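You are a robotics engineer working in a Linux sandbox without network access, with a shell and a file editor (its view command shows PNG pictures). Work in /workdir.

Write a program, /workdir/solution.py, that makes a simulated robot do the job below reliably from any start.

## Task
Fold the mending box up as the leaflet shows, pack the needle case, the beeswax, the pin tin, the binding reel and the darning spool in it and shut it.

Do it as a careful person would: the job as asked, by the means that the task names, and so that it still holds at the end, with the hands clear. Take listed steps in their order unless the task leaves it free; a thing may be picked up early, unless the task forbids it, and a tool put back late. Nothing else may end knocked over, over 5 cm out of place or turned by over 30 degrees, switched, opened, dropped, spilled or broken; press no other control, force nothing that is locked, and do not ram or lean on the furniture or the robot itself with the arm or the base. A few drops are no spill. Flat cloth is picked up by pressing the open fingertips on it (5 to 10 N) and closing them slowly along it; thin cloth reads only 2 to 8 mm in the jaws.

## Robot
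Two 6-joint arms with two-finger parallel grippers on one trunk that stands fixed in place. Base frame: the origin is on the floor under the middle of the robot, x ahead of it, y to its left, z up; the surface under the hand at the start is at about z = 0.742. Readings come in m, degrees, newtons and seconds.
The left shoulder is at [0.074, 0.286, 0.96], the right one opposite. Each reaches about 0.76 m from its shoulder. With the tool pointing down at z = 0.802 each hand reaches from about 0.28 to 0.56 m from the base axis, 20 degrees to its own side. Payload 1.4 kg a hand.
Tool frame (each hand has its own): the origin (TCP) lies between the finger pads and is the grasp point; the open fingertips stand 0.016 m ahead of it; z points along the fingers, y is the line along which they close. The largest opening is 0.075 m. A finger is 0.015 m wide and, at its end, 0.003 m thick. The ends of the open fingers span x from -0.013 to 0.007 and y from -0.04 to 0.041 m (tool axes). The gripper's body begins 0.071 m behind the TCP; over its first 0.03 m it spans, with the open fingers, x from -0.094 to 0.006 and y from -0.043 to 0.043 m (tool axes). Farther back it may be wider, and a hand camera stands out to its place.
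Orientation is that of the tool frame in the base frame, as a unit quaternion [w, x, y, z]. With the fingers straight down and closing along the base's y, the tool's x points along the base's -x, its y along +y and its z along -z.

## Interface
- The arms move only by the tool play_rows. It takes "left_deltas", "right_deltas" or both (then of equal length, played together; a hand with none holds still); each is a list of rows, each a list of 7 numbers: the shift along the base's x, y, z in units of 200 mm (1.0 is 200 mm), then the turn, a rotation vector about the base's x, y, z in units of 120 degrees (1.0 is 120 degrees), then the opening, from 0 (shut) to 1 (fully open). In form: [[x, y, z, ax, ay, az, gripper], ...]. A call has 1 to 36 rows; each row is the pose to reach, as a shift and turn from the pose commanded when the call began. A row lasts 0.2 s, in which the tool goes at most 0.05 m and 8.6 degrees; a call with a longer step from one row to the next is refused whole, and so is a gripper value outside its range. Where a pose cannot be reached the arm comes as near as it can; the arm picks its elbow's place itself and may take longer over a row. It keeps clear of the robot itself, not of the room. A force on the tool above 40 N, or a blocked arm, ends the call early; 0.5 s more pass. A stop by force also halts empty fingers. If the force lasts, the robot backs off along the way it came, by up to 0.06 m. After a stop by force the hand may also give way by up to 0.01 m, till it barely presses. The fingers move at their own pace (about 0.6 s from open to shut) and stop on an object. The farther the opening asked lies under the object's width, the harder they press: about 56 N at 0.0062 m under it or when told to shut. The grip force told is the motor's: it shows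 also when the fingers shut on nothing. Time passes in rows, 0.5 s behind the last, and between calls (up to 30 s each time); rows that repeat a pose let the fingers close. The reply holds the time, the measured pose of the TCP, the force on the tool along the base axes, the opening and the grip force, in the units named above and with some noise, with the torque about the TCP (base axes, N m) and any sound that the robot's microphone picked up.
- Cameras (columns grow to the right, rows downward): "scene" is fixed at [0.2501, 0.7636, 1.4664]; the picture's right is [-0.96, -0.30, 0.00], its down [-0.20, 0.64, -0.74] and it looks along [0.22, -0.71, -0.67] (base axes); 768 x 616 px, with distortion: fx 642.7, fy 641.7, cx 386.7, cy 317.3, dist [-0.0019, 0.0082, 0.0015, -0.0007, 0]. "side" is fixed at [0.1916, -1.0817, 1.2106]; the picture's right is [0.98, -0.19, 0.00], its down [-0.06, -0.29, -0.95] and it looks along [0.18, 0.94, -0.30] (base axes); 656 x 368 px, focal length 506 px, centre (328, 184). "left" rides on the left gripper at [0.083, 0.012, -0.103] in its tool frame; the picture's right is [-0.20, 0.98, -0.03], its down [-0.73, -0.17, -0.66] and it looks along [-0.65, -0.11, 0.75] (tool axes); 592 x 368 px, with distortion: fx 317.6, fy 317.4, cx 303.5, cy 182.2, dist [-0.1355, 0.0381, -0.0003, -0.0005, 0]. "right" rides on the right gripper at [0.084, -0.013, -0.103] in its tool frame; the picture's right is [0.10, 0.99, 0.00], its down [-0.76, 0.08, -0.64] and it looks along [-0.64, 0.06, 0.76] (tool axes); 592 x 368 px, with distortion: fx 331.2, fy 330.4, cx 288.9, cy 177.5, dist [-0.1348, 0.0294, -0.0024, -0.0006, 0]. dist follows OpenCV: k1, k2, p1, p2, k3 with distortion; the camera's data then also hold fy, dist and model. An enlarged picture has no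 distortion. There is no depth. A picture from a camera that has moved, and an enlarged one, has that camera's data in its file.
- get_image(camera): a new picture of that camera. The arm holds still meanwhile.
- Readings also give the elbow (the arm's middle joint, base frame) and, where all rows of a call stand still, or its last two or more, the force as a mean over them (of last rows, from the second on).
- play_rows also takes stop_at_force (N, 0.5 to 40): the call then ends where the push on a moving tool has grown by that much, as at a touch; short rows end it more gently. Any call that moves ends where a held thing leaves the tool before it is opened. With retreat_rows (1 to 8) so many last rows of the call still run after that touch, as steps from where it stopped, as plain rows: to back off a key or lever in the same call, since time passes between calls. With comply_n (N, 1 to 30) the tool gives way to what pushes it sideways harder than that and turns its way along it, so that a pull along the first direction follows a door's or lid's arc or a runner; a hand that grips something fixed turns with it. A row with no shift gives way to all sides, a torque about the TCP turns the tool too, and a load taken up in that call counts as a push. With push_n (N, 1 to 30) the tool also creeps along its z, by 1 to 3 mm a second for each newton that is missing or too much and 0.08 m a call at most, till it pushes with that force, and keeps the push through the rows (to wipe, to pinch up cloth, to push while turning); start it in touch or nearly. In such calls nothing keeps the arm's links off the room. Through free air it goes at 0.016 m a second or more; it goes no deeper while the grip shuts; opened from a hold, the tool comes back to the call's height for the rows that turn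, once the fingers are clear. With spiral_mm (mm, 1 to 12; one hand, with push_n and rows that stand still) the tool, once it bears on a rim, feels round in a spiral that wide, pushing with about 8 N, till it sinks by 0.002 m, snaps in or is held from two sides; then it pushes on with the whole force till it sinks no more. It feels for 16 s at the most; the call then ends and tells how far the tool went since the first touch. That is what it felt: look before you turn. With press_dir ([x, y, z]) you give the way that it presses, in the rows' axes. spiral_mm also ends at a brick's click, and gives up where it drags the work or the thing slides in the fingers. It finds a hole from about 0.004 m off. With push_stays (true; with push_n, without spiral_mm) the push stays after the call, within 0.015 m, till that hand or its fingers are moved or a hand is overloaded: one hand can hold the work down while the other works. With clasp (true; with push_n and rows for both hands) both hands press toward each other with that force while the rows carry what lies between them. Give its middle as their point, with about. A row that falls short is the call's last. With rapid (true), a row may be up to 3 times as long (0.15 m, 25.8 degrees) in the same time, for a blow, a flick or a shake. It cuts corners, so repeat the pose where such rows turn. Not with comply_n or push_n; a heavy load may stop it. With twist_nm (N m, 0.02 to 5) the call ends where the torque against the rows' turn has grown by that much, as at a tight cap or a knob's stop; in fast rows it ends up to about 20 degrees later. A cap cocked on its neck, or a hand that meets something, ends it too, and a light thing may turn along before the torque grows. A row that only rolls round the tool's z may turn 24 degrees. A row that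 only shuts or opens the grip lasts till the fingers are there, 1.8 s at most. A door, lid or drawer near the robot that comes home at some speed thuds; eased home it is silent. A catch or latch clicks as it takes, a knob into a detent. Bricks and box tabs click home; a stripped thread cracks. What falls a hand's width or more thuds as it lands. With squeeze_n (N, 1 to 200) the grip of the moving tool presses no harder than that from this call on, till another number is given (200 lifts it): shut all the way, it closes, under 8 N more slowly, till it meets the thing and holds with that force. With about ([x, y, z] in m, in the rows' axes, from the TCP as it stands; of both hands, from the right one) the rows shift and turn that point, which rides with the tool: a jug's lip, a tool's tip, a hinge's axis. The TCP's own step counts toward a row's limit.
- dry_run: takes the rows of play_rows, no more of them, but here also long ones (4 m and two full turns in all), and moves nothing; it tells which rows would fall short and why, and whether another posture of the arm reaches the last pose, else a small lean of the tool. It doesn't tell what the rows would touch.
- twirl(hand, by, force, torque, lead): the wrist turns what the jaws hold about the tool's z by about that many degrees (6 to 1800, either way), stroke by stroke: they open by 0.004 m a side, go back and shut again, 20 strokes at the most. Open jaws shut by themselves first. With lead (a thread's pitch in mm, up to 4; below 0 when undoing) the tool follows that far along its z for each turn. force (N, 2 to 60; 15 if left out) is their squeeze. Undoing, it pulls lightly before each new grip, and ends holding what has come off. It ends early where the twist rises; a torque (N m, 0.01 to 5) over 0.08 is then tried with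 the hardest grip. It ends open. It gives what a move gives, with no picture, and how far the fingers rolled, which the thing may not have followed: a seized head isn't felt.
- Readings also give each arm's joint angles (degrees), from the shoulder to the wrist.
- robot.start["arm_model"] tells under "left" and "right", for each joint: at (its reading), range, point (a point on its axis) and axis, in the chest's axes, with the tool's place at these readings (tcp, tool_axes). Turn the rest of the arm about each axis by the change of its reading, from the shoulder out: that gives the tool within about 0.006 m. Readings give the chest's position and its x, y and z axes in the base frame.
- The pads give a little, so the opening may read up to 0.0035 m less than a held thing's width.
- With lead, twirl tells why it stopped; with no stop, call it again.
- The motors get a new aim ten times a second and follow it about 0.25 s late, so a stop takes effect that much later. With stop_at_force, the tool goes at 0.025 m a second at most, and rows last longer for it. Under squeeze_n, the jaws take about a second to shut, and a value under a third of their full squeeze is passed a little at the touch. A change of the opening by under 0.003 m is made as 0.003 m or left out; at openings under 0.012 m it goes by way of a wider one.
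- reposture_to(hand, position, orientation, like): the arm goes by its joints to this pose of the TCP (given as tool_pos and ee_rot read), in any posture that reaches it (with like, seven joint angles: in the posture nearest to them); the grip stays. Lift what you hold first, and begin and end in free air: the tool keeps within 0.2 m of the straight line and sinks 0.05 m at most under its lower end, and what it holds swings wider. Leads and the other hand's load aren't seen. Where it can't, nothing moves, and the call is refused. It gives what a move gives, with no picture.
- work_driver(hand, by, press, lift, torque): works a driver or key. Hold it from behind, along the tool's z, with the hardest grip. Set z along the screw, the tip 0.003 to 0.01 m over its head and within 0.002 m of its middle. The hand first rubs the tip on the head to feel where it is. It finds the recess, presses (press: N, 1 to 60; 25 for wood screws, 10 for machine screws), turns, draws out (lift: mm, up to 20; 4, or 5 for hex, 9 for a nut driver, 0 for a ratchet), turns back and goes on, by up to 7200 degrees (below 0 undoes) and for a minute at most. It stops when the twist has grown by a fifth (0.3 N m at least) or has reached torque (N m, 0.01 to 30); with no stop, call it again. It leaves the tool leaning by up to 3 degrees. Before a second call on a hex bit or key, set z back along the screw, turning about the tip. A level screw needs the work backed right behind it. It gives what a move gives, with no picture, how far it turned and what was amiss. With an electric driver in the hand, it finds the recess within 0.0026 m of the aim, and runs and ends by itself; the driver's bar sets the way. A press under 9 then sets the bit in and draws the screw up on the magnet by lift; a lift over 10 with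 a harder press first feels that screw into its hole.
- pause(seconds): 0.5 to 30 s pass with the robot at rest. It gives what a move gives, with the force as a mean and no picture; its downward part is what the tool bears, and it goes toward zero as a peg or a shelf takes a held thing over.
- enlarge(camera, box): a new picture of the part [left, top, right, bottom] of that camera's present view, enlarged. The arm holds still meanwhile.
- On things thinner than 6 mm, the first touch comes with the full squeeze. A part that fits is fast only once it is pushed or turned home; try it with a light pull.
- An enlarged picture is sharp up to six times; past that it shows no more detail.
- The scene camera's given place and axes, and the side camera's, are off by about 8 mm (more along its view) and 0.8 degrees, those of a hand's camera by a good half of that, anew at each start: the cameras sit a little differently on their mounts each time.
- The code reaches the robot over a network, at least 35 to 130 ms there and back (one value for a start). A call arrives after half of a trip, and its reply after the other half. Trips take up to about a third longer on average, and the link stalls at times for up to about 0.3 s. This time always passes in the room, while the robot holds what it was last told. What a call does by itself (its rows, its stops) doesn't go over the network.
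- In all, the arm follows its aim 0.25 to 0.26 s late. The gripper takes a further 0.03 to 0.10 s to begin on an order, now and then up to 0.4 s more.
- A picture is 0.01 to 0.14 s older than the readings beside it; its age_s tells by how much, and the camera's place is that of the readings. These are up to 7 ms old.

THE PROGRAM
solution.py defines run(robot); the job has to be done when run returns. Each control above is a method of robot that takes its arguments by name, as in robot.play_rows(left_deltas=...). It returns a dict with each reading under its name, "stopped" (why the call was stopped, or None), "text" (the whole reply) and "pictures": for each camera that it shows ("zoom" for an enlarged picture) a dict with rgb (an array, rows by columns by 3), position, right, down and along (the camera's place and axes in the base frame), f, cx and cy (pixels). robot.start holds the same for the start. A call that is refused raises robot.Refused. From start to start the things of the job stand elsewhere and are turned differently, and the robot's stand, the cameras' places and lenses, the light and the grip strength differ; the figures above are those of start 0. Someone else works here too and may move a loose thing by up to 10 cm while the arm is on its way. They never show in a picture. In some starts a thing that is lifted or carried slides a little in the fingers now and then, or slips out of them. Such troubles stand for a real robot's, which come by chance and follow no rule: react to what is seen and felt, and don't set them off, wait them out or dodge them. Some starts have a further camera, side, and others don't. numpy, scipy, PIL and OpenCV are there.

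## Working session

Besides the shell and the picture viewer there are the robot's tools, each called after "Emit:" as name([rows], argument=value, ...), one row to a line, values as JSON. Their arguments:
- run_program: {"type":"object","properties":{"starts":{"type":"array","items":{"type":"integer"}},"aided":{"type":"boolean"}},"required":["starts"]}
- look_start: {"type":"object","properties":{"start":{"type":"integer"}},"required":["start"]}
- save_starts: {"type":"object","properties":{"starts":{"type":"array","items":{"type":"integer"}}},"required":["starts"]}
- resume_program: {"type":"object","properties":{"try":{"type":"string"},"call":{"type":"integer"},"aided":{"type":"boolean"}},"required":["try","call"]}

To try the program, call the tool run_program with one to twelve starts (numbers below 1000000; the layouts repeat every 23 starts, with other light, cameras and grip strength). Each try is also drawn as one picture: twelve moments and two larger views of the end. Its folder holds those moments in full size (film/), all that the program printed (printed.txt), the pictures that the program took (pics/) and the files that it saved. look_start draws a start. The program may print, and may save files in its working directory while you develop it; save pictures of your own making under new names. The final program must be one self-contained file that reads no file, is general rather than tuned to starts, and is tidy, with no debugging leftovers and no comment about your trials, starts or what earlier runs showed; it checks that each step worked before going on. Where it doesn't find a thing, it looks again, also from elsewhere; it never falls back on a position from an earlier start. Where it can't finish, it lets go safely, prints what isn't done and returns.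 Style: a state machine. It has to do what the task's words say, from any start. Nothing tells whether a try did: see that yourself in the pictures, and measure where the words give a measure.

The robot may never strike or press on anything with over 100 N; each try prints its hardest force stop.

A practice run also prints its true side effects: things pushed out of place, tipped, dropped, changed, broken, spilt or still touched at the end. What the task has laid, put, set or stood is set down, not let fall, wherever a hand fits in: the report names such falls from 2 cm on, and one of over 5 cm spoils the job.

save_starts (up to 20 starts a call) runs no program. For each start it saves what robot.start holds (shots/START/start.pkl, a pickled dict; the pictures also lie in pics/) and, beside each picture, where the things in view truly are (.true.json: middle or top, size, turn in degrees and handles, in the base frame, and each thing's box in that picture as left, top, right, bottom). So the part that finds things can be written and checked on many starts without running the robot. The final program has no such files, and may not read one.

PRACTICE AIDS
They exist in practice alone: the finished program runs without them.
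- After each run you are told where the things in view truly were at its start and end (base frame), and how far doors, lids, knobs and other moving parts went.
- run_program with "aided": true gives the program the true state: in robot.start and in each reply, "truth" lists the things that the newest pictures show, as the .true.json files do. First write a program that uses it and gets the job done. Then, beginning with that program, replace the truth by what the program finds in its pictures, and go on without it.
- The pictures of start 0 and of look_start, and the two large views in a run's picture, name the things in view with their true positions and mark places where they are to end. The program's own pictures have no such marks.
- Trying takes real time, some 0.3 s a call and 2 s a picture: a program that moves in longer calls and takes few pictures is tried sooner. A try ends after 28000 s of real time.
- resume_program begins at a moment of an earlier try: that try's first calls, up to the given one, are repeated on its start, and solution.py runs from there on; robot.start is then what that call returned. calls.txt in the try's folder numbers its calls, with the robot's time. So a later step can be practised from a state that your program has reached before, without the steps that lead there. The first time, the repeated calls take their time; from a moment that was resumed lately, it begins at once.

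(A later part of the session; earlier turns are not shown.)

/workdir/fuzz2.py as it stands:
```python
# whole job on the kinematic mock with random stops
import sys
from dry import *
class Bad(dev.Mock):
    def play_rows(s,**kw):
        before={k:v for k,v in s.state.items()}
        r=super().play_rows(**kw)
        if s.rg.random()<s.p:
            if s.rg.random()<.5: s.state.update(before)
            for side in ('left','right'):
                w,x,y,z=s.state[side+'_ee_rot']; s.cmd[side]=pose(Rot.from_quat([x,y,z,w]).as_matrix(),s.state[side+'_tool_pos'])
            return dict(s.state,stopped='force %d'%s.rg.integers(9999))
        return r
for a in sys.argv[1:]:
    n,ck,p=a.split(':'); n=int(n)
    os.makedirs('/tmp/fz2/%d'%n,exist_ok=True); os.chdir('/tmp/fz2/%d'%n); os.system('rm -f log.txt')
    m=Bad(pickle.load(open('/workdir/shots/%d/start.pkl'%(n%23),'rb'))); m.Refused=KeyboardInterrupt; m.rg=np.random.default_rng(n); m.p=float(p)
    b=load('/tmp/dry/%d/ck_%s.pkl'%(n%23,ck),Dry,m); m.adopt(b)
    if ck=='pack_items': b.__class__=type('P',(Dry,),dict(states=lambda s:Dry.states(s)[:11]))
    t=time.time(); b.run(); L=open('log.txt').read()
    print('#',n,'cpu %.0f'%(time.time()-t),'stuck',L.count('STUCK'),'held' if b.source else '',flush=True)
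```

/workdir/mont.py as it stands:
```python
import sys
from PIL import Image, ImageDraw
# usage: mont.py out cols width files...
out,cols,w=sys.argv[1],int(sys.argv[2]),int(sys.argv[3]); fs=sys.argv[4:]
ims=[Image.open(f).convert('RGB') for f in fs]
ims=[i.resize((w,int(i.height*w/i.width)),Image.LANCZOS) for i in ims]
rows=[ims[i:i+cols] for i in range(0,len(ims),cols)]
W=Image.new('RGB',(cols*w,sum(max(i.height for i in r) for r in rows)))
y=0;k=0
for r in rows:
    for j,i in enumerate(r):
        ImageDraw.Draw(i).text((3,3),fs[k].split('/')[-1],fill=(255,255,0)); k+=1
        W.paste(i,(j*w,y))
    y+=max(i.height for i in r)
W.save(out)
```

Emit:
run_program(starts=[377,378,379,380,381,382,383,384,385,386])

```text
start 377: the program ran to its end; ended at 1752 s after 887 calls; force stops 0; side effects: none; picture: runs/096_start377/film.png
truly, at the start (base frame, m): mending box middle [0.411, 0.292, 0.735], turned 23.0 degrees; needle case middle [0.473, -0.258, 0.752], turned -101.0 degrees; mending box inside top [0.41, 0.294, 0.736], turned 23.0 degrees; beeswax middle [0.405, -0.215, 0.752], turned 174.0 degrees; pin tin middle [0.515, -0.092, 0.752], turned 23.0 degrees; binding reel middle [0.43, -0.17, 0.752], turned -26.0 degrees; darning spool middle [0.522, -0.192, 0.756], turned -88.0 degrees; mending box left front ear middle [0.346, 0.155, 0.735], turned to -0.0 degrees (shut 90.0, open 0.0); mending box left side middle [0.307, 0.247, 0.735], turned to 0.0 degrees (shut 90.0, open 0.0); mending box front wall middle [0.449, 0.202, 0.735], turned to -0.0 degrees (shut 90.0, open 0.0); mending box wall top middle [0.459, 0.179, 0.735], turned to -0.0 degrees (shut 90.0, open 0.0); mending box inner wall middle [0.469, 0.156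, 0.735], turned to 0.0 degrees (shut 90.0, open 0.0); mending box left back ear middle [0.268, 0.337, 0.735], turned to 0.0 degrees (shut 90.0, open 0.0); mending box right front ear middle [0.554, 0.244, 0.735], turned to -0.0 degrees (shut 90.0, open 0.0); mending box back wall middle [0.372, 0.382, 0.735], turned to -0.0 degrees (shut 90.0, open 0.0); mending box right side middle [0.515, 0.337, 0.735], turned to 0.0 degrees (shut 90.0, open 0.0)
truly, at the end (base frame, m): mending box middle [0.338, 0.051, 0.735], turned -14.0 degrees; needle case middle [0.376, 0.014, 0.746], turned -134.0 degrees; mending box inside top [0.338, 0.053, 0.736], turned -14.0 degrees; beeswax middle [0.391, 0.072, 0.747], turned 137.0 degrees; pin tin middle [0.338, 0.055, 0.747], turned -126.0 degrees; binding reel middle [0.3, 0.094, 0.747], turned 96.0 degrees; darning spool middle [0.286, 0.04, 0.751], turned 5.0 degrees
truly, parts that move: mending box left front ear turns from 90 (shut) to 0 (open) degrees: -0 at the start, -16.5 to 149.4 on the way, 89.5 at the end; mending box left side turns from 90 (shut) to 0 (open) degrees: 0 at the start, -0.6 to 143.6 on the way, 88.7 at the end; mending box front wall turns from 90 (shut) to 0 (open) degrees: -0 at the start, -0 to 90.7 on the way, 89.4 at the end; mending box wall top turns from 90 (shut) to 0 (open) degrees: -0 at the start, -0 to 98 on the way, 80.5 at the end; mending box inner wall turns from 90 (shut) to 0 (open) degrees: 0 at the start, 0 to 109.7 on the way, 98.5 at the end; mending box left back ear turns from 90 (shut) to 0 (open) degrees: 0 at the start, -13.6 to 153.2 on the way, 89.6 at the end; mending box right front ear turns from 90 (shut) to 0 (open) degrees: -0 at the start, -7.9 to 153.5 on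 the way, 89.5 at the end; mending box back wall turns from 90 (shut) to 0 (open) degrees: -0 at the start, -1.3 to 90.6 on the way, 87.2 at the end
The box is folded, packed and shut.

start 378: the program ran to its end; ended at 1755 s after 937 calls; force stops 0; side effects: none; picture: runs/096_start378/film.png
truly, at the start (base frame, m): mending box middle [0.317, 0.232, 0.734], turned -84.0 degrees; needle case middle [0.552, -0.022, 0.751], turned -51.0 degrees; mending box inside top [0.319, 0.232, 0.736], turned -84.0 degrees; beeswax middle [0.541, -0.077, 0.752], turned -2.0 degrees; pin tin middle [0.478, -0.106, 0.752], turned -105.0 degrees; binding reel middle [0.379, -0.046, 0.751], turned -17.0 degrees; darning spool middle [0.479, 0.012, 0.757], turned -45.0 degrees; mending box right side middle [0.33, 0.12, 0.734], turned to 0.0 degrees (shut 90.0, open 0.0); mending box right front ear middle [0.23, 0.109, 0.734], turned to -0.0 degrees (shut 90.0, open 0.0); mending box front wall middle [0.219, 0.221, 0.734], turned to -0.0 degrees (shut 90.0, open 0.0); mending box wall top middle [0.195, 0.218, 0.734], turned to -0.0 degrees (shut 90.0, open 0.0); mending box inner wall middle [0.17, 0.216, 0.734], turned to -0.0 degrees (shut 90.0, open 0.0); mending box right back ear middle [0.426, 0.131, 0.734], turned to 0.0 degrees (shut 90.0, open 0.0); mending box back wall middle [0.415, 0.243, 0.734], turned to -0.0 degrees (shut 90.0, open 0.0); mending box left side middle [0.304, 0.345, 0.734], turned to 0.0 degrees (shut 90.0, open 0.0); mending box left front ear middle [0.205, 0.333, 0.734], turned to -0.0 degrees (shut 90.0, open 0.0)
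truly, at the end (base frame, m): mending box middle [0.388, 0.284, 0.734], turned -151.0 degrees; needle case middle [0.386, 0.278, 0.745], turned -150.0 degrees; mending box inside top [0.388, 0.282, 0.736], turned -151.0 degrees; beeswax middle [0.328, 0.277, 0.751], turned -62.0 degrees; pin tin middle [0.444, 0.279, 0.745], turned 119.0 degrees; binding reel middle [0.413, 0.331, 0.745], turned 14.0 degrees; darning spool middle [0.36, 0.233, 0.751], turned -60.0 degrees; mending box right front ear middle [0.295, 0.316, 0.756], turned to 89.5 degrees (shut 90.0, open 0.0); mending box wall top middle [0.351, 0.348, 0.778], turned to 84.6 degrees (shut 90.0, open 0.0); mending box front wall middle [0.35, 0.351, 0.756], turned to 89.3 degrees (shut 90.0, open 0.0); mending box inner wall middle [0.353, 0.345, 0.757], turned to 94.4 degrees (shut 90.0, open 0.0); mending box lid flap middle [0.356, 0.341, 0.755], turned to 84.9 degrees (shut 90.0, open 0.0); mending box right side middle [0.308, 0.239, 0.756], turned to 89.5 degrees (shut 90.0, open 0.0); mending box left front ear middle [0.408, 0.38, 0.756], turned to 89.5 degrees (shut 90.0, open 0.0); mending box right lid wing middle [0.314, 0.237, 0.758], turned to 88.0 degrees (shut 90.0, open 0.0); mending box lid middle [0.391, 0.278, 0.775], turned to 94.7 degrees (shut 90.0, open 0.0)
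truly, parts that move: mending box right side turns from 90 (shut) to 0 (open) degrees: 0 at the start, 0 to 143.5 on the way, 89.5 at the end; mending box right front ear turns from 90 (shut) to 0 (open) degrees: -0 at the start, -4.9 to 151 on the way, 89.5 at the end; mending box front wall turns from 90 (shut) to 0 (open) degrees: -0 at the start, -0.3 to 90.8 on the way, 89.3 at the end; mending box wall top turns from 90 (shut) to 0 (open) degrees: -0 at the start, -0 to 98.1 on the way, 84.6 at the end; mending box inner wall turns from 90 (shut) to 0 (open) degrees: -0 at the start, -0 to 110.1 on the way, 94.4 at the end; mending box right back ear turns from 90 (shut) to 0 (open) degrees: 0 at the start, -12.7 to 151.9 on the way, 89.5 at the end; mending box back wall turns from 90 (shut) to 0 (open) degrees: -0 at the start, -1.1 to 90.6 on the way, 87.2 at the end; mending box left side turns from 90 (shut) to 0 (open) degrees: 0 at the start, 0 to 145.6 on the way, 89.5 at the end
The box is folded, packed and shut.

start 379: the program ran to its end; ended at 1599 s after 934 calls; force stops 0; side effects: none; picture: runs/096_start379/film.png
truly, at the start (base frame, m): mending box middle [0.456, 0.195, 0.739], turned 23.0 degrees; needle case middle [0.401, -0.169, 0.756], turned -127.0 degrees; mending box inside top [0.456, 0.197, 0.741], turned 23.0 degrees; beeswax middle [0.445, -0.09, 0.756], turned -89.0 degrees; pin tin middle [0.504, -0.153, 0.757], turned 37.0 degrees; binding reel middle [0.549, -0.236, 0.756], turned -59.0 degrees; darning spool middle [0.472, -0.214, 0.762], turned 128.0 degrees; mending box left side middle [0.352, 0.151, 0.739], turned to 0.0 degrees (shut 90.0, open 0.0); mending box left front ear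 middle [0.391, 0.059, 0.739], turned to -0.0 degrees (shut 90.0, open 0.0); mending box left back ear middle [0.314, 0.241, 0.739], turned to 0.0 degrees (shut 90.0, open 0.0); mending box front wall middle [0.495, 0.105, 0.739], turned to -0.0 degrees (shut 90.0, open 0.0); mending box wall top middle [0.504, 0.082, 0.739], turned to -0.0 degrees (shut 90.0, open 0.0); mending box inner wall middle [0.514, 0.059, 0.739], turned to 0.0 degrees (shut 90.0, open 0.0); mending box back wall middle [0.418, 0.286, 0.739], turned to -0.0 degrees (shut 90.0, open 0.0); mending box left lid wing middle [0.286, 0.334, 0.739], turned to 0.0 degrees (shut 90.0, open 0.0); mending box lid middle [0.382, 0.371, 0.739], turned to 0.0 degrees (shut 90.0, open 0.0)
truly, at the end (base frame, m): mending box middle [0.386, 0.209, 0.739], turned -139.0 degrees; needle case middle [0.443, 0.214, 0.75], turned -108.0 degrees; mending box inside top [0.387, 0.207, 0.741], turned -139.0 degrees; beeswax middle [0.41, 0.262, 0.751], turned -139.0 degrees; pin tin middle [0.395, 0.21, 0.752], turned -40.0 degrees; binding reel middle [0.335, 0.201, 0.751], turned -3.0 degrees; darning spool middle [0.375, 0.155, 0.757], turned 34.0 degrees; mending box wall top middle [0.338, 0.264, 0.783], turned to 83.1 degrees (shut 90.0, open 0.0); mending box front wall middle [0.336, 0.266, 0.761], turned to 89.4 degrees (shut 90.0, open 0.0); mending box inner wall middle [0.34, 0.261, 0.762], turned to 95.9 degrees (shut 90.0, open 0.0); mending box right front ear middle [0.289, 0.221, 0.761], turned to 89.5 degrees (shut 90.0, open 0.0); mending box left front ear middle [0.387, 0.306, 0.761], turned to 89.5 degrees (shut 90.0, open 0.0); mending box lid flap middle [0.343, 0.258, 0.761], turned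 to 85.0 degrees (shut 90.0, open 0.0)
truly, parts that move: mending box left side turns from 90 (shut) to 0 (open) degrees: 0 at the start, -0.4 to 144.3 on the way, 89.5 at the end; mending box left front ear turns from 90 (shut) to 0 (open) degrees: -0 at the start, -18.7 to 151.5 on the way, 89.5 at the end; mending box left back ear turns from 90 (shut) to 0 (open) degrees: 0 at the start, -15.8 to 150.5 on the way, 89.5 at the end; mending box front wall turns from 90 (shut) to 0 (open) degrees: -0 at the start, -0.1 to 90.8 on the way, 89.4 at the end; mending box wall top turns from 90 (shut) to 0 (open) degrees: -0 at the start, -0 to 98 on the way, 83.1 at the end; mending box inner wall turns from 90 (shut) to 0 (open) degrees: 0 at the start, 0 to 109.2 on the way, 95.9 at the end; mending box back wall turns from 90 (shut) to 0 (open) degrees: -0 at the start, -1.3 to 90.6 on the way, 87.2 at the end; mending box left lid wing turns from 90 (shut) to 0 (open) degrees: 0 at the start, 0 to 149 on the way, 88.3 at the end
The box is folded, packed and shut.

start 380: the program ran to its end; ended at 1670 s after 961 calls; force stops 0; side effects: none; picture: runs/096_start380/film.png
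truly, at the start (base frame, m): mending box middle [0.426, 0.171, 0.733], turned 3.0 degrees; needle case middle [0.516, -0.272, 0.751], turned -38.0 degrees; mending box inside top [0.426, 0.172, 0.735], turned 3.0 degrees; beeswax middle [0.582, -0.306, 0.751], turned -44.0 degrees; pin tin middle [0.568, -0.16, 0.752], turned -144.0 degrees; binding reel middle [0.49, -0.198, 0.751], turned -115.0 degrees; darning spool middle [0.578, -0.217, 0.757], turned -13.0 degrees; mending box left front ear middle [0.318, 0.065, 0.733], turned to -0.0 degrees (shut 90.0, open 0.0); mending box left side middle [0.313, 0.166, 0.733], turned to 0.0 degrees (shut 90.0, open 0.0); mending box wall top middle [0.432, 0.048, 0.733], turned to -0.0 degrees (shut 90.0, open 0.0); mending box inner wall middle [0.433, 0.023, 0.733], turned to 0.0 degrees (shut 90.0, open 0.0); mending box front wall middle [0.43, 0.073, 0.733], turned to -0.0 degrees (shut 90.0, open 0.0); mending box left back ear middle [0.309, 0.263, 0.733], turned to 0.0 degrees (shut 90.0, open 0.0); notions board middle [0.553, -0.228, 0.737], turned -8.0 degrees; mending box right front ear middle [0.543, 0.076, 0.733], turned to -0.0 degrees (shut 90.0, open 0.0); mending box back wall middle [0.422, 0.269, 0.733], turned to -0.0 degrees (shut 90.0, open 0.0)
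truly, at the end (base frame, m): mending box middle [0.347, 0.044, 0.733], turned -21.0 degrees; needle case middle [0.316, 0.09, 0.745], turned 40.0 degrees; mending box inside top [0.348, 0.046, 0.735], turned -21.0 degrees
truly, parts that move: mending box left front ear turns from 90 (shut) to 0 (open) degrees: -0 at the start, -7.9 to 150.6 on the way, 89.5 at the end; mending box left side turns from 90 (shut) to 0 (open) degrees: 0 at the start, -0.1 to 144.7 on the way, 88.7 at the end; mending box wall top turns from 90 (shut) to 0 (open) degrees: -0 at the start, -0.1 to 98.2 on the way, 80.2 at the end; mending box inner wall turns from 90 (shut) to 0 (open) degrees: 0 at the start, 0 to 109.2 on the way, 98.7 at the end; mending box front wall turns from 90 (shut) to 0 (open) degrees: -0 at the start, -1.7 to 90.8 on the way, 89.4 at the end; mending box left back ear turns from 90 (shut) to 0 (open) degrees: 0 at the start, -16.6 to 149.6 on the way, 90.1 at the end; mending box right front ear turns from 90 (shut) to 0 (open) degrees: -0 at the start, -14.8 to 149.6 on the way, 89.5 at the end; mending box back wall turns from 90 (shut) to 0 (open) degrees: -0 at the start, -1.2 to 90.6 on the way, 87.6 at the end
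The box is folded, packed and shut.

start 381: the program ran to its end; ended at 1524 s after 866 calls; force stops 0; side effects: none; picture: runs/096_start381/film.png
truly, at the start (base frame, m): mending box middle [0.473, 0.153, 0.747], turned 33.0 degrees; needle case middle [0.399, -0.18, 0.763], turned 40.0 degrees; mending box inside top [0.472, 0.155, 0.748], turned 33.0 degrees; beeswax middle [0.412, -0.118, 0.764], turned -24.0 degrees; pin tin middle [0.474, -0.137, 0.764], turned -2.0 degrees; binding reel middle [0.525, -0.177, 0.764], turned -115.0 degrees; darning spool middle [0.453, -0.211, 0.768], turned -62.0 degrees; mending box left side middle [0.379, 0.091, 0.747], turned to 0.0 degrees (shut 90.0, open 0.0); mending box left back ear middle [0.325, 0.173, 0.747], turned to 0.0 degrees (shut 90.0, open 0.0); mending box left front ear middle [0.434, 0.007, 0.747], turned to -0.0 degrees (shut 90.0, open 0.0); mending box left lid wing middle [0.28, 0.258, 0.747], turned to 0.0 degrees (shut 90.0, open 0.0); mending box back wall middle [0.419, 0.235, 0.747], turned to -0.0 degrees (shut 90.0, open 0.0); mending box front wall middle [0.527, 0.071, 0.747], turned to -0.0 degrees (shut 90.0, open 0.0); mending box wall top middle [0.541, 0.05, 0.747], turned to -0.0 degrees (shut 90.0, open 0.0); notions board middle [0.459, -0.164, 0.75], turned -94.0 degrees; mending box lid middle [0.368, 0.313, 0.747], turned to -0.0 degrees (shut 90.0, open 0.0)
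truly, at the end (base frame, m): mending box middle [0.425, 0.083, 0.747], turned 36.0 degrees; needle case middle [0.477, 0.086, 0.757], turned 67.0 degrees; mending box inside top [0.424, 0.084, 0.748], turned 36.0 degrees; beeswax middle [0.444, 0.135, 0.758], turned 156.0 degrees; pin tin middle [0.369, 0.08, 0.758], turned 79.0 degrees; binding reel middle [0.426, 0.085, 0.758], turned -34.0 degrees; darning spool middle [0.4, 0.034, 0.762], turned -161.0 degrees
truly, parts that move: mending box left side turns from 90 (shut) to 0 (open) degrees: 0 at the start, 0 to 142.6 on the way, 89.3 at the end; mending box left back ear turns from 90 (shut) to 0 (open) degrees: 0 at the start, -14 to 151.7 on the way, 90.6 at the end; mending box left front ear turns from 90 (shut) to 0 (open) degrees: -0 at the start, -11.1 to 153.5 on the way, 89.5 at the end; mending box left lid wing turns from 90 (shut) to 0 (open) degrees: 0 at the start, 0 to 144.1 on the way, 87.4 at the end; mending box back wall turns from 90 (shut) to 0 (open) degrees: -0 at the start, -1.2 to 90.6 on the way, 88.3 at the end; mending box front wall turns from 90 (shut) to 0 (open) degrees: -0 at the start, -0 to 90.9 on the way, 89.4 at the end; mending box wall top turns from 90 (shut) to 0 (open) degrees: -0 at the start, -0 to 98 on the way, 81 at the end; mending box lid turns from 90 (shut) to 0 (open) degrees: -0 at the start, -1.5 to 93.3 on the way, 93.3 at the end
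The box is folded, packed and shut.

start 382: the program ran to its end; ended at 1639 s after 888 calls; force stops 0; side effects: none; picture: runs/096_start382/film.png
truly, at the start (base frame, m): mending box middle [0.38, 0.154, 0.745], turned -36.0 degrees; needle case middle [0.476, -0.129, 0.76], turned -119.0 degrees; mending box inside top [0.381, 0.156, 0.746], turned -36.0 degrees; beeswax middle [0.421, -0.1, 0.762], turned 120.0 degrees; pin tin middle [0.404, -0.264, 0.763], turned 38.0 degrees; binding reel middle [0.463, -0.225, 0.761], turned 106.0 degrees; darning spool middle [0.368, -0.212, 0.766], turned 19.0 degrees; mending box wall top middle [0.307, 0.055, 0.745], turned to -0.0 degrees (shut 90.0, open 0.0); mending box inner wall middle [0.293, 0.035, 0.745], turned to 0.0 degrees (shut 90.0, open 0.0); mending box front wall middle [0.322, 0.075, 0.745], turned to -0.0 degrees (shut 90.0, open 0.0); mending box left front ear middle [0.23, 0.14, 0.745], turned to -0.0 degrees (shut 90.0, open 0.0); notions board middle [0.432, -0.185, 0.748], turned 160.0 degrees; mending box left side middle [0.289, 0.221, 0.745], turned to 0.0 degrees (shut 90.0, open 0.0); mending box right front ear middle [0.412, 0.006, 0.745], turned to -0.0 degrees (shut 90.0, open 0.0); mending box right side middle [0.472, 0.087, 0.745], turned to 0.0 degrees (shut 90.0, open 0.0); mending box back wall middle [0.439, 0.233, 0.745], turned to -0.0 degrees (shut 90.0, open 0.0)
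truly, at the end (base frame, m): mending box middle [0.389, 0.13, 0.745], turned -138.0 degrees; needle case middle [0.394, 0.125, 0.755], turned -137.0 degrees; mending box inside top [0.39, 0.128, 0.746], turned -138.0 degrees; beeswax middle [0.341, 0.12, 0.756], turned 101.0 degrees; pin tin middle [0.407, 0.181, 0.758], turned 35.0 degrees; binding reel middle [0.379, 0.075, 0.756], turned -150.0 degrees; darning spool middle [0.447, 0.14, 0.761], turned -75.0 degrees; mending box wall top middle [0.339, 0.184, 0.788], turned to 85.1 degrees (shut 90.0, open 0.0); mending box left front ear middle [0.387, 0.227, 0.767], turned to 89.5 degrees (shut 90.0, open 0.0); mending box front wall middle [0.337, 0.186, 0.767], turned to 89.4 degrees (shut 90.0, open 0.0); notions board middle [0.432, -0.185, 0.748], turned 160.0 degrees; mending box inner wall middle [0.342, 0.181, 0.767], turned to 94.9 degrees (shut 90.0, open 0.0); mending box lid flap middle [0.345, 0.178, 0.764], turned to 83.2 degrees (shut 90.0, open 0.0)
truly, parts that move: mending box wall top turns from 90 (shut) to 0 (open) degrees: -0 at the start, -0 to 97.9 on the way, 85.1 at the end; mending box inner wall turns from 90 (shut) to 0 (open) degrees: 0 at the start, 0 to 109.5 on the way, 94.9 at the end; mending box front wall turns from 90 (shut) to 0 (open) degrees: -0 at the start, -0 to 91.1 on the way, 89.4 at the end; mending box left front ear turns from 90 (shut) to 0 (open) degrees: -0 at the start, -5.1 to 155.5 on the way, 89.5 at the end; mending box left side turns from 90 (shut) to 0 (open) degrees: 0 at the start, 0 to 143.6 on the way, 89.6 at the end; mending box right front ear turns from 90 (shut) to 0 (open) degrees: -0 at the start, -8.7 to 156.1 on the way, 89.5 at the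 end; mending box right side turns from 90 (shut) to 0 (open) degrees: 0 at the start, -0.2 to 145 on the way, 89.6 at the end; mending box back wall turns from 90 (shut) to 0 (open) degrees: -0 at the start, -1.1 to 90.6 on the way, 87.4 at the end
The box is folded, packed and shut.

start 383: the program ran to its end; ended at 1542 s after 897 calls; force stops 0; side effects: none; picture: runs/096_start383/film.png
truly, at the start (base frame, m): mending box middle [0.429, 0.131, 0.738], turned -84.0 degrees; needle case middle [0.561, -0.161, 0.755], turned -140.0 degrees; mending box inside top [0.431, 0.131, 0.74], turned -84.0 degrees; beeswax middle [0.521, -0.253, 0.755], turned -96.0 degrees; pin tin middle [0.437, -0.237, 0.756], turned -166.0 degrees; binding reel middle [0.414, -0.116, 0.756], turned 93.0 degrees; darning spool middle [0.47, -0.139, 0.76], turned 156.0 degrees; mending box inner wall middle [0.282, 0.115, 0.738], turned to 0.0 degrees (shut 90.0, open 0.0); mending box right front ear middle [0.342, 0.008, 0.738], turned to -0.0 degrees (shut 90.0, open 0.0); mending box wall top middle [0.307, 0.117, 0.738], turned to -0.0 degrees (shut 90.0, open 0.0); mending box front wall middle [0.331, 0.12, 0.738], turned to -0.0 degrees (shut 90.0, open 0.0); mending box right side middle [0.442, 0.019, 0.738], turned to 0.0 degrees (shut 90.0, open 0.0); mending box left front ear middle [0.317, 0.232, 0.738], turned to -0.0 degrees (shut 90.0, open 0.0); mending box left side middle [0.416, 0.244, 0.738], turned to 0.0 degrees (shut 90.0, open 0.0); mending box right back ear middle [0.539, 0.03, 0.738], turned to 0.0 degrees (shut 90.0, open 0.0); mending box back wall middle [0.527, 0.142, 0.738], turned to -0.0 degrees (shut 90.0, open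 0.0)
truly, at the end (base frame, m): mending box middle [0.382, 0.161, 0.738], turned -142.0 degrees; needle case middle [0.369, 0.111, 0.749], turned -142.0 degrees; mending box inside top [0.384, 0.16, 0.74], turned -142.0 degrees; beeswax middle [0.331, 0.154, 0.749], turned 128.0 degrees; pin tin middle [0.384, 0.158, 0.75], turned 123.0 degrees; binding reel middle [0.402, 0.209, 0.75], turned 38.0 degrees; darning spool middle [0.441, 0.165, 0.754], turned -124.0 degrees; mending box wall top middle [0.337, 0.219, 0.782], turned to 81.0 degrees (shut 90.0, open 0.0); mending box front wall middle [0.335, 0.222, 0.76], turned to 89.4 degrees (shut 90.0, open 0.0); mending box inner wall middle [0.34, 0.216, 0.761], turned to 97.9 degrees (shut 90.0, open 0.0); mending box left front ear middle [0.389, 0.259, 0.76], turned to 89.5 degrees (shut 90.0, open 0.0); mending box lid flap middle [0.343, 0.213, 0.761], turned to 85.5 degrees (shut 90.0, open 0.0); mending box right front ear middle [0.286, 0.18, 0.76], turned to 89.5 degrees (shut 90.0, open 0.0); mending box lid middle [0.387, 0.156, 0.78], turned to 94.1 degrees (shut 90.0, open 0.0); mending box left side middle [0.455, 0.217, 0.76], turned to 89.4 degrees (shut 90.0, open 0.0); mending box left lid wing middle [0.455, 0.211, 0.763], turned to 87.4 degrees (shut 90.0, open 0.0)
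truly, parts that move: mending box inner wall turns from 90 (shut) to 0 (open) degrees: 0 at the start, 0 to 108.4 on the way, 97.9 at the end; mending box right front ear turns from 90 (shut) to 0 (open) degrees: -0 at the start, -11.1 to 147.7 on the way, 89.5 at the end; mending box wall top turns from 90 (shut) to 0 (open) degrees: -0 at the start, -0 to 98 on the way, 81 at the end; mending box front wall turns from 90 (shut) to 0 (open) degrees: -0 at the start, -0.4 to 90.9 on the way, 89.4 at the end; mending box right side turns from 90 (shut) to 0 (open) degrees: 0 at the start, 0 to 142.7 on the way, 89.4 at the end; mending box left front ear turns from 90 (shut) to 0 (open) degrees: -0 at the start, -20.3 to 154.3 on the way, 89.5 at the end; mending box left side turns from 90 (shut) to 0 (open) degrees: 0 at the start, 0 to 145 on the way, 89.4 at the end; mending box right back ear turns from 90 (shut) to 0 (open) degrees: 0 at the start, -14.2 to 150.6 on the way, 89.7 at the end
The box is folded, packed and shut.

start 384: the program ran to its end; ended at 1636 s after 993 calls; force stops 0; side effects: none; picture: runs/096_start384/film.png
truly, at the start (base frame, m): mending box middle [0.405, 0.317, 0.732], turned 12.0 degrees; needle case middle [0.405, -0.018, 0.749], turned -128.0 degrees; mending box inside top [0.404, 0.318, 0.734], turned 12.0 degrees; beeswax middle [0.388, 0.054, 0.75], turned 118.0 degrees; pin tin middle [0.328, -0.003, 0.75], turned -63.0 degrees; binding reel middle [0.269, -0.001, 0.75], turned -15.0 degrees; darning spool middle [0.316, 0.072, 0.756], turned -108.0 degrees; mending box left side middle [0.294, 0.293, 0.732], turned to 0.0 degrees (shut 90.0, open 0.0); mending box left back ear middle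 [0.274, 0.388, 0.732], turned to 0.0 degrees (shut 90.0, open 0.0); notions board middle [0.351, 0.023, 0.735], turned 94.0 degrees; mending box back wall middle [0.384, 0.413, 0.732], turned to -0.0 degrees (shut 90.0, open 0.0); mending box left front ear middle [0.316, 0.195, 0.732], turned to -0.0 degrees (shut 90.0, open 0.0); mending box front wall middle [0.426, 0.221, 0.732], turned to -0.0 degrees (shut 90.0, open 0.0); mending box wall top middle [0.431, 0.196, 0.732], turned to -0.0 degrees (shut 90.0, open 0.0); mending box left lid wing middle [0.263, 0.484, 0.732], turned to 0.0 degrees (shut 90.0, open 0.0); mending box lid middle [0.364, 0.504, 0.732], turned to 0.0 degrees (shut 90.0, open 0.0)
truly, at the end (base frame, m): mending box middle [0.371, 0.331, 0.732], turned -152.0 degrees; needle case middle [0.37, 0.327, 0.743], turned 28.0 degrees; mending box inside top [0.372, 0.33, 0.734], turned -152.0 degrees; beeswax middle [0.394, 0.375, 0.744], turned -32.0 degrees; pin tin middle [0.344, 0.281, 0.744], turned 9.0 degrees; binding reel middle [0.426, 0.326, 0.744], turned 88.0 degrees; darning spool middle [0.314, 0.332, 0.75], turned 159.0 degrees; mending box right lid wing middle [0.295, 0.287, 0.757], turned to 87.4 degrees (shut 90.0, open 0.0); mending box right side middle [0.29, 0.289, 0.754], turned to 89.4 degrees (shut 90.0, open 0.0); mending box right back ear middle [0.345, 0.237, 0.754], turned to 92.9 degrees (shut 90.0, open 0.0); mending box lid middle [0.374, 0.326, 0.773], turned to 93.2 degrees (shut 90.0, open 0.0); mending box right front ear middle [0.28, 0.367, 0.754], turned to 89.5 degrees (shut 90.0, open 0.0); mending box wall top middle [0.337, 0.397, 0.776], turned to 83.5 degrees (shut 90.0, open 0.0); mending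 box back wall middle [0.407, 0.263, 0.754], turned to 88.5 degrees (shut 90.0, open 0.0); mending box lid flap middle [0.34, 0.39, 0.754], turned to 86.6 degrees (shut 90.0, open 0.0); mending box inner wall middle [0.339, 0.393, 0.755], turned to 95.5 degrees (shut 90.0, open 0.0)
truly, parts that move: mending box left side turns from 90 (shut) to 0 (open) degrees: 0 at the start, -0.5 to 144.9 on the way, 89.4 at the end; mending box left back ear turns from 90 (shut) to 0 (open) degrees: 0 at the start, -19 to 149.7 on the way, 90.8 at the end; mending box back wall turns from 90 (shut) to 0 (open) degrees: -0 at the start, -1.2 to 90.7 on the way, 88.5 at the end; mending box left front ear turns from 90 (shut) to 0 (open) degrees: -0 at the start, -20 to 156.8 on the way, 89.5 at the end; mending box front wall turns from 90 (shut) to 0 (open) degrees: -0 at the start, -0.1 to 90.8 on the way, 89.3 at the end; mending box wall top turns from 90 (shut) to 0 (open) degrees: -0 at the start, -0 to 98.5 on the way, 83.5 at the end; mending box left lid wing turns from 90 (shut) to 0 (open) degrees: 0 at the start, 0 to 147.6 on the way, 87.7 at the end; mending box lid turns from 90 (shut) to 0 (open) degrees: 0 at the start, -1.5 to 93.2 on the way, 93.2 at the end
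The box is folded, packed and shut.

start 385: the program ran to its end; ended at 1673 s after 967 calls; force stops 0; side effects: none; picture: runs/096_start385/film.png
truly, at the start (base frame, m): mending box middle [0.341, 0.143, 0.747], turned -96.0 degrees; needle case middle [0.351, -0.123, 0.764], turned -152.0 degrees; mending box inside top [0.342, 0.143, 0.748], turned -96.0 degrees; beeswax middle [0.426, -0.11, 0.764], turned 164.0 degrees; pin tin middle [0.451, -0.177, 0.765], turned 144.0 degrees; binding reel middle [0.448, -0.232, 0.765], turned -92.0 degrees; darning spool middle [0.366, -0.196, 0.768], turned -109.0 degrees; mending box right front ear middle [0.229, 0.041, 0.747], turned to -0.0 degrees (shut 90.0, open 0.0); mending box front wall middle [0.243, 0.153, 0.747], turned to -0.0 degrees (shut 90.0, open 0.0); mending box wall top middle [0.218, 0.156, 0.747], turned to -0.0 degrees (shut 90.0, open 0.0); mending box inner wall middle [0.194, 0.159, 0.747], turned to 0.0 degrees (shut 90.0, open 0.0); mending box right side middle [0.329, 0.03, 0.747], turned to 0.0 degrees (shut 90.0, open 0.0); mending box left front ear middle [0.253, 0.266, 0.747], turned to -0.0 degrees (shut 90.0, open 0.0); mending box right back ear middle [0.426, 0.02, 0.747], turned to 0.0 degrees (shut 90.0, open 0.0); mending box back wall middle [0.438, 0.132, 0.747], turned to -0.0 degrees (shut 90.0, open 0.0); mending box left side middle [0.353, 0.255, 0.747], turned to 0.0 degrees (shut 90.0, open 0.0)
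truly, at the end (base frame, m): mending box middle [0.382, 0.298, 0.747], turned -149.0 degrees; needle case middle [0.439, 0.295, 0.758], turned -89.0 degrees; mending box inside top [0.382, 0.297, 0.748], turned -149.0 degrees; beeswax middle [0.382, 0.295, 0.758], turned -149.0 degrees; pin tin middle [0.332, 0.296, 0.759], turned -121.0 degrees; binding reel middle [0.358, 0.246, 0.759], turned 17.0 degrees; darning spool middle [0.407, 0.347, 0.763], turned -123.0 degrees; mending box right front ear middle [0.288, 0.328, 0.768], turned to 89.5 degrees (shut 90.0, open 0.0); mending box wall top middle [0.344, 0.361, 0.79], turned to 80.7 degrees (shut 90.0, open 0.0); mending box front wall middle [0.342, 0.364, 0.768], turned to 89.4 degrees (shut 90.0, open 0.0); mending box inner wall middle [0.346, 0.358, 0.77], turned to 98.2 degrees (shut 90.0, open 0.0); mending box lid flap middle [0.348, 0.354, 0.769], turned to 85.5 degrees (shut 90.0, open 0.0); mending box left front ear middle [0.399, 0.394, 0.768], turned to 89.5 degrees (shut 90.0, open 0.0); mending box right side middle [0.303, 0.251, 0.768], turned to 89.4 degrees (shut 90.0, open 0.0); mending box right lid wing middle [0.309, 0.249, 0.772], turned to 88.4 degrees (shut 90.0, open 0.0); notions board middle [0.42, -0.166, 0.75], turned -163.0 degrees
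truly, parts that move: mending box right front ear turns from 90 (shut) to 0 (open) degrees: -0 at the start, -12.1 to 149.8 on the way, 89.5 at the end; mending box front wall turns from 90 (shut) to 0 (open) degrees: -0 at the start, -0 to 90.8 on the way, 89.4 at the end; mending box wall top turns from 90 (shut) to 0 (open) degrees: -0 at the start, -0 to 98.7 on the way, 80.7 at the end; mending box inner wall turns from 90 (shut) to 0 (open) degrees: 0 at the start, 0 to 109 on the way, 98.2 at the end; mending box right side turns from 90 (shut) to 0 (open) degrees: 0 at the start, 0 to 143 on the way, 89.4 at the end; mending box left front ear turns from 90 (shut) to 0 (open) degrees: -0 at the start, -6.9 to 154.9 on the way, 89.5 at the end; mending box right back ear turns from 90 (shut) to 0 (open) degrees: 0 at the start, -14.9 to 152.7 on the way, 89.5 at the end; mending box back wall turns from 90 (shut) to 0 (open) degrees: -0 at the start, -4.2 to 90.6 on the way, 87.1 at the end
The box is folded, packed and shut.

start 386: the program ran to its end; ended at 1516 s after 868 calls; force stops 0; side effects: none; picture: runs/096_start386/film.png
truly, at the start (base frame, m): mending box middle [0.409, 0.192, 0.742], turned -49.0 degrees; needle case middle [0.517, -0.211, 0.759], turned -22.0 degrees; mending box inside top [0.41, 0.193, 0.743], turned -49.0 degrees; beeswax middle [0.515, -0.129, 0.759], turned 44.0 degrees; pin tin middle [0.575, -0.125, 0.76], turned -82.0 degrees; binding reel middle [0.665, -0.204, 0.76], turned 62.0 degrees; darning spool middle [0.608, -0.204, 0.763], turned -128.0 degrees; mending box inner wall middle [0.298, 0.095, 0.742], turned to 0.0 degrees (shut 90.0, open 0.0); mending box wall top middle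 [0.316, 0.111, 0.742], turned to -0.0 degrees (shut 90.0, open 0.0); mending box front wall middle [0.335, 0.127, 0.742], turned to -0.0 degrees (shut 90.0, open 0.0); mending box left front ear middle [0.259, 0.211, 0.742], turned to -0.0 degrees (shut 90.0, open 0.0); mending box right front ear middle [0.408, 0.041, 0.742], turned to -0.0 degrees (shut 90.0, open 0.0); mending box left side middle [0.335, 0.277, 0.742], turned to 0.0 degrees (shut 90.0, open 0.0); mending box right side middle [0.483, 0.106, 0.742], turned to 0.0 degrees (shut 90.0, open 0.0); mending box back wall middle [0.483, 0.256, 0.742], turned to -0.0 degrees (shut 90.0, open 0.0); notions board middle [0.573, -0.183, 0.745], turned -88.0 degrees
truly, at the end (base frame, m): mending box middle [0.423, 0.08, 0.742], turned -144.0 degrees; needle case middle [0.407, 0.028, 0.753], turned -24.0 degrees; mending box inside top [0.424, 0.078, 0.743], turned -144.0 degrees; beeswax middle [0.37, 0.075, 0.753], turned 37.0 degrees; pin tin middle [0.478, 0.08, 0.754], turned 1.0 degrees; binding reel middle [0.422, 0.075, 0.754], turned 84.0 degrees; darning spool middle [0.446, 0.129, 0.757], turned -137.0 degrees; mending box wall top middle [0.38, 0.139, 0.785], turned to 84.2 degrees (shut 90.0, open 0.0); mending box front wall middle [0.378, 0.142, 0.764], turned to 89.3 degrees (shut 90.0, open 0.0); mending box left front ear middle [0.432, 0.177, 0.764], turned to 89.5 degrees (shut 90.0, open 0.0); mending box inner wall middle [0.382, 0.136, 0.765], turned to 94.8 degrees (shut 90.0, open 0.0); mending box lid flap middle [0.384, 0.132, 0.764], turned to 85.1 degrees (shut 90.0, open 0.0); mending box right front ear middle [0.328, 0.101, 0.764], turned to 89.5 degrees (shut 90.0, open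 0.0)
truly, parts that move: mending box inner wall turns from 90 (shut) to 0 (open) degrees: 0 at the start, 0 to 108.7 on the way, 94.8 at the end; mending box wall top turns from 90 (shut) to 0 (open) degrees: -0 at the start, -0 to 98.3 on the way, 84.2 at the end; mending box front wall turns from 90 (shut) to 0 (open) degrees: -0 at the start, -0 to 90.8 on the way, 89.3 at the end; mending box left front ear turns from 90 (shut) to 0 (open) degrees: -0 at the start, -18.7 to 154.8 on the way, 89.5 at the end; mending box right front ear turns from 90 (shut) to 0 (open) degrees: -0 at the start, -8.7 to 153.6 on the way, 89.5 at the end; mending box left side turns from 90 (shut) to 0 (open) degrees: 0 at the start, 0 to 144.4 on the way, 89.4 at the end; mending box right side turns from 90 (shut) to 0 (open) degrees: 0 at the start, -0.8 to 145.1 on the way, 89.4 at the end; mending box back wall turns from 90 (shut) to 0 (open) degrees: -0 at the start, -1 to 90.6 on the way, 87.2 at the end
The box is folded, packed and shut.
```

```bash
cd /workdir; cat /tmp/fz_a.txt; python3 mont.py /tmp/m4.png 4 450 runs/096_start*/film/11_*.png; ls runs/096_start378/pics/*.png | sed 's/.*\///' | sort -n | tail -62 | tr '\n' ' '
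```

```text
719_zoom.png 720_right.png 730_zoom.png 731_zoom.png 733_zoom.png 734_zoom.png 735_left.png 750_zoom.png 751_zoom.png 752_zoom.png 753_zoom.png 755_left.png 766_zoom.png 767_zoom.png 775_zoom.png 776_zoom.png 778_zoom.png 779_zoom.png 780_left.png 792_zoom.png 793_zoom.png 795_right.png 806_zoom.png 807_zoom.png 819_zoom.png 820_zoom.png 822_left.png 835_zoom.png 836_zoom.png 845_zoom.png 846_zoom.png 848_left.png 860_zoom.png 861_zoom.png 867_zoom.png 868_zoom.png 870_left.png 882_zoom.png 883_zoom.png 893_left.png 895_zoom.png 896_zoom.png 898_zoom.png 899_zoom.png 900_left.png 911_zoom.png 912_zoom.png 914_zoom.png 915_zoom.png 916_left.png 925_zoom.png 926_zoom.png 927_right.png 946_zoom.png 947_zoom.png 948_left.png 950_zoom.png 951_zoom.png 952_left.png 992_zoom.png 993_zoom.png 995_left.png 
```

View /tmp/m4.png

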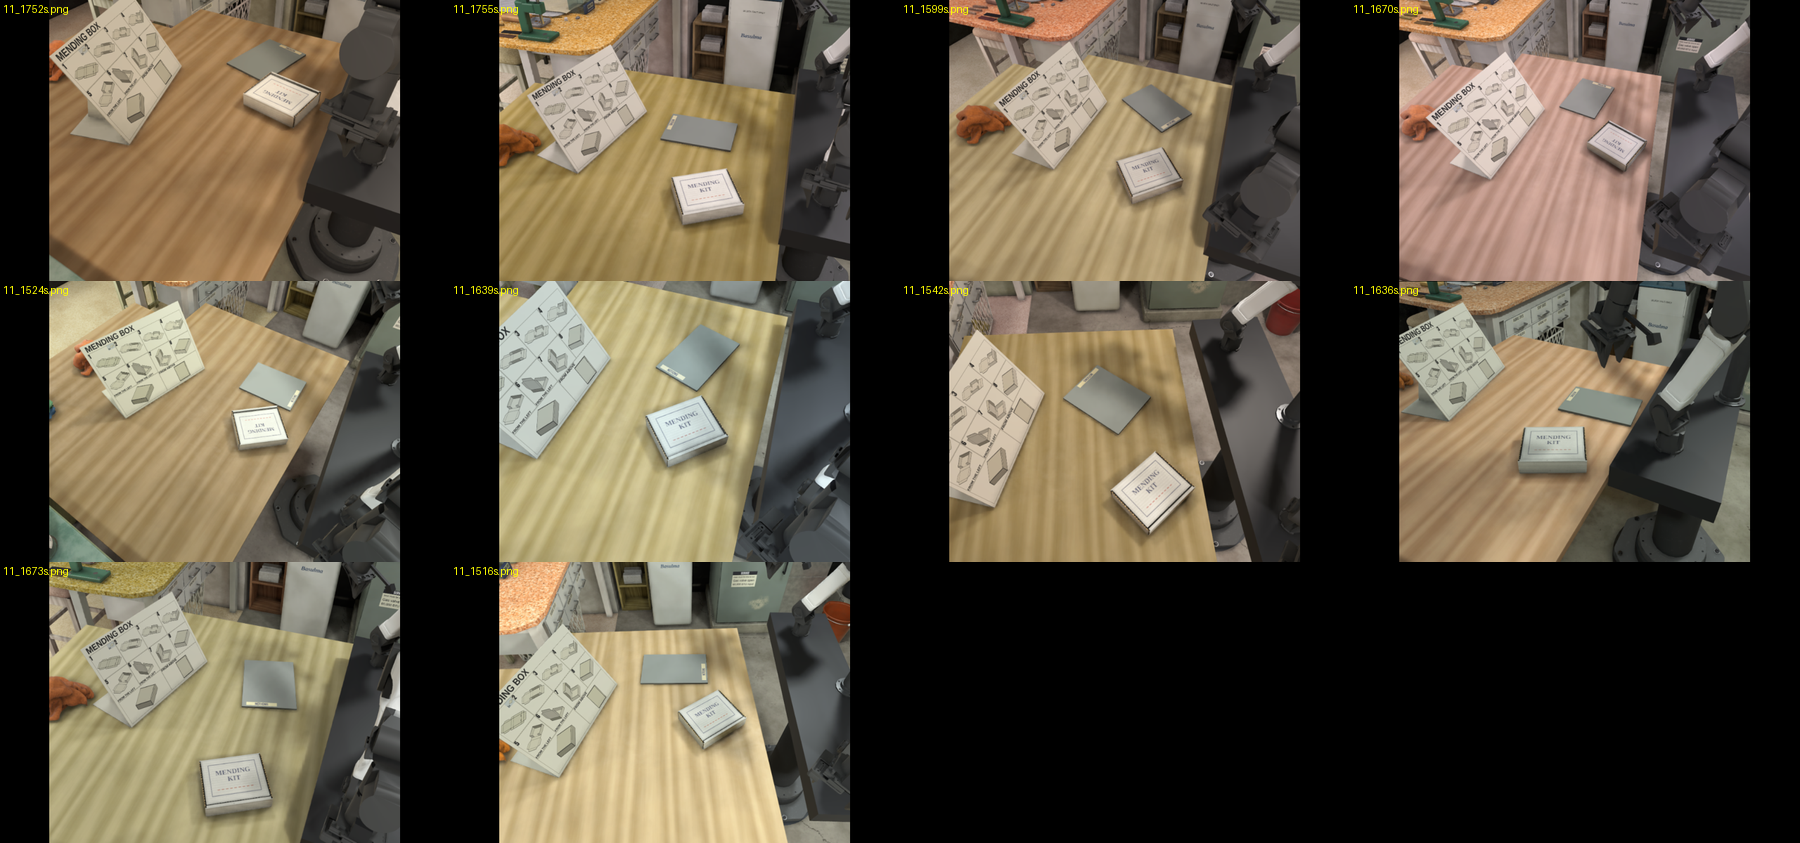

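```bash
cd /workdir && python3 mont.py /tmp/m5.png 4 450 runs/096_start378/pics/{735_left,755_left,780_left,795_right,822_left,848_left,870_left,893_left}.png $(ls runs/096_start380/pics/*_{left,right}.png | sort -t/ -k4 -n | tail -8); cut -c1-120 /tmp/fz2/9/log.txt | grep -v "grip\|SAVED" | tail -22
```

```text
[351 0s] == pack pin tin right yaw=180 tilt=-15 play=18 yaw=0 tilt=-15 slot=(46, -27) turn=0 0.93 0.95
[362 16s] STUCK pack the items the move was cut short: force 7481
[364 18s] STUCK clear the hands the move was cut short: force 4848
[365 23s] == pack pin tin right yaw=225 tilt=-15 play=18 yaw=0 tilt=-15 slot=(46, 31) turn=330 0.93 0.9
[378 48s] == pack darning spool right yaw=285 tilt=-15 play=18 yaw=0 tilt=-15 slot=(46, -27) turn=0 0.93 0.95
[391 73s] == pack needle case right yaw=0 tilt=-30 play=18 yaw=0 tilt=-30 slot=(-46, -27) turn=0 0.89 0.84
[404 100s] == pack binding reel left yaw=135 tilt=-30 play=18 yaw=0 tilt=-30 slot=(-46, 31) turn=180 0.76 0.9
[417 123s] STUCK pack the items the move was cut short: force 5771
[418 127s] place [  0.28   0.18 -89.5 ] 0.18 1.73 0.05
[418 127s] == carrying left panel=sideL along=-40 angle=0 skew=-20 flip=-1 0.79
[424 135s] STUCK pack the items the move was cut short: force 7819
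[427 140s] place [  0.28   0.12 -89.5 ] 0.12 3.0 0.05
[427 140s] == carrying left panel=sideR along=-40 angle=0 skew=20 flip=1 0.74
[435 155s] == pack beeswax right yaw=270 tilt=0 play=18 yaw=90 tilt=0 slot=(0, 2) turn=270 0.7 0.16
[446 176s] STUCK pack the items the move was cut short: force 7811
```

View /tmp/m5.png

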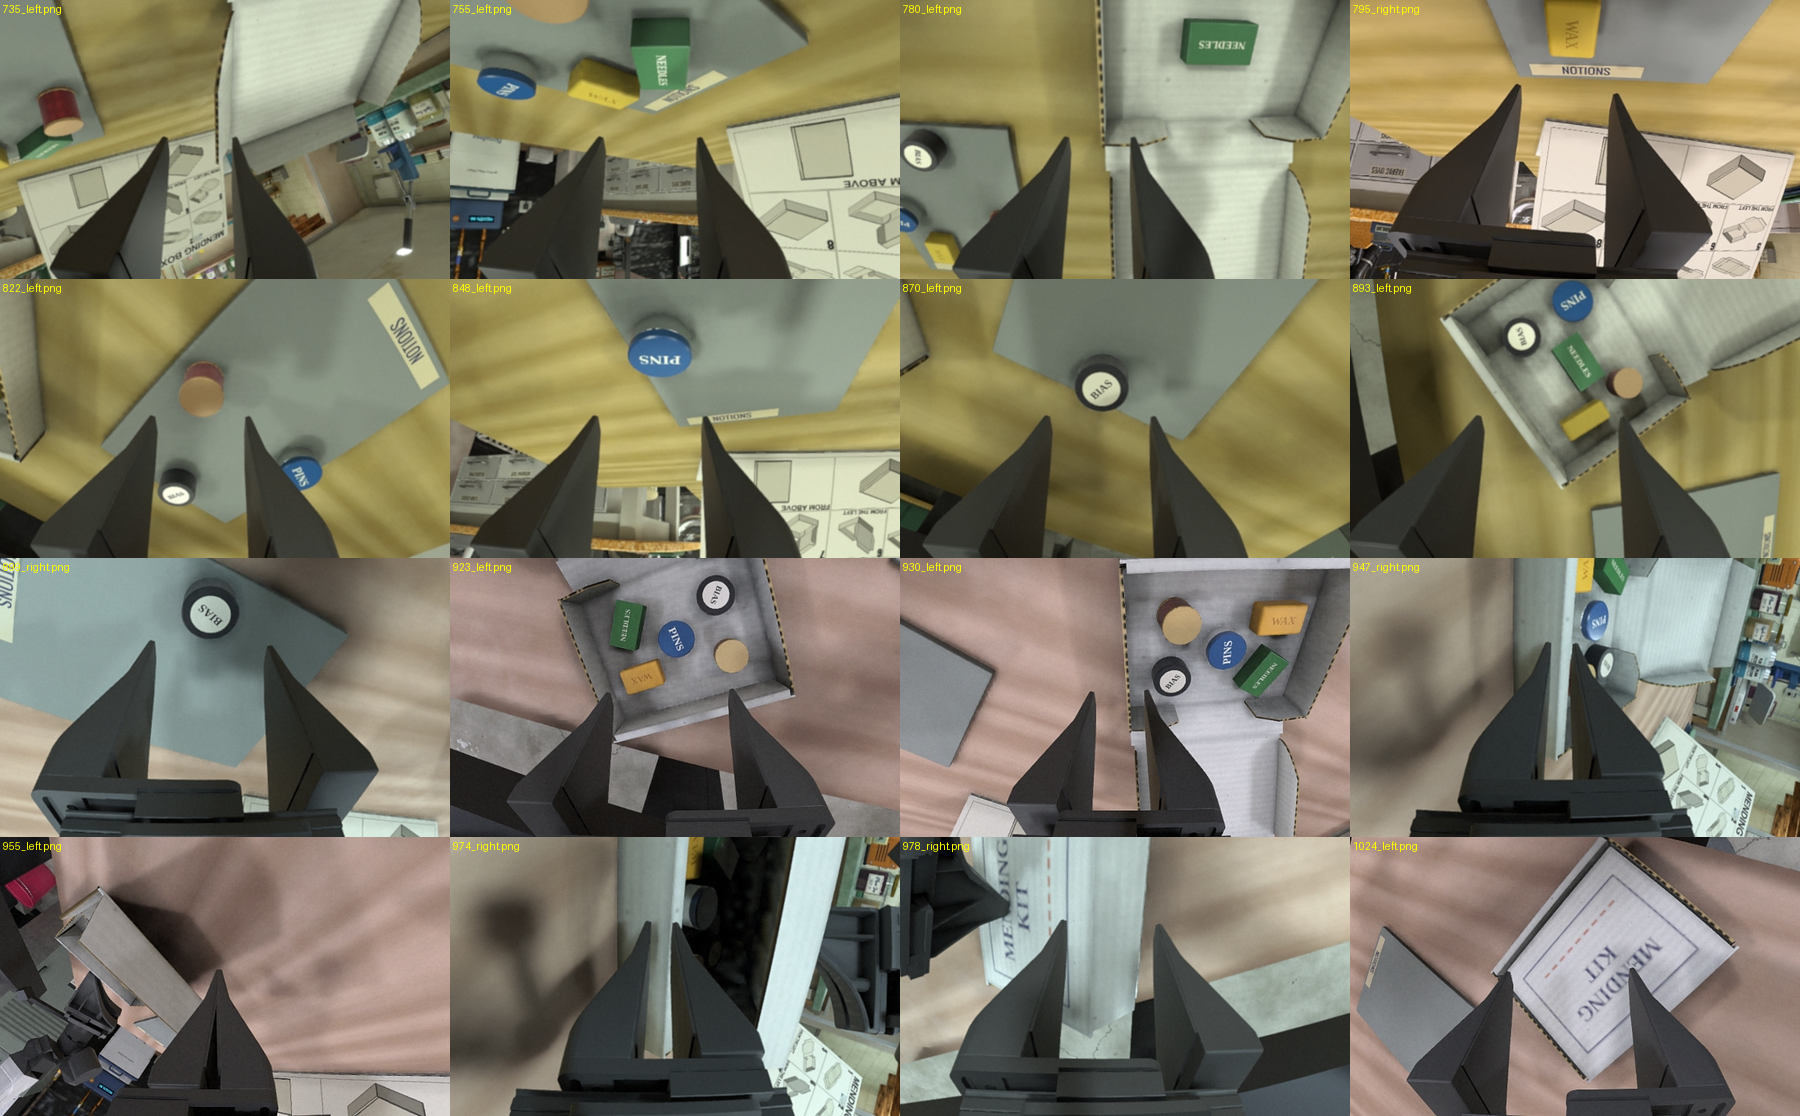

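```bash
cd /workdir; cmp solution.py solution_096.py && echo same; pgrep -fa fuzz2.py | grep -v pgrep
```

```text
same
```

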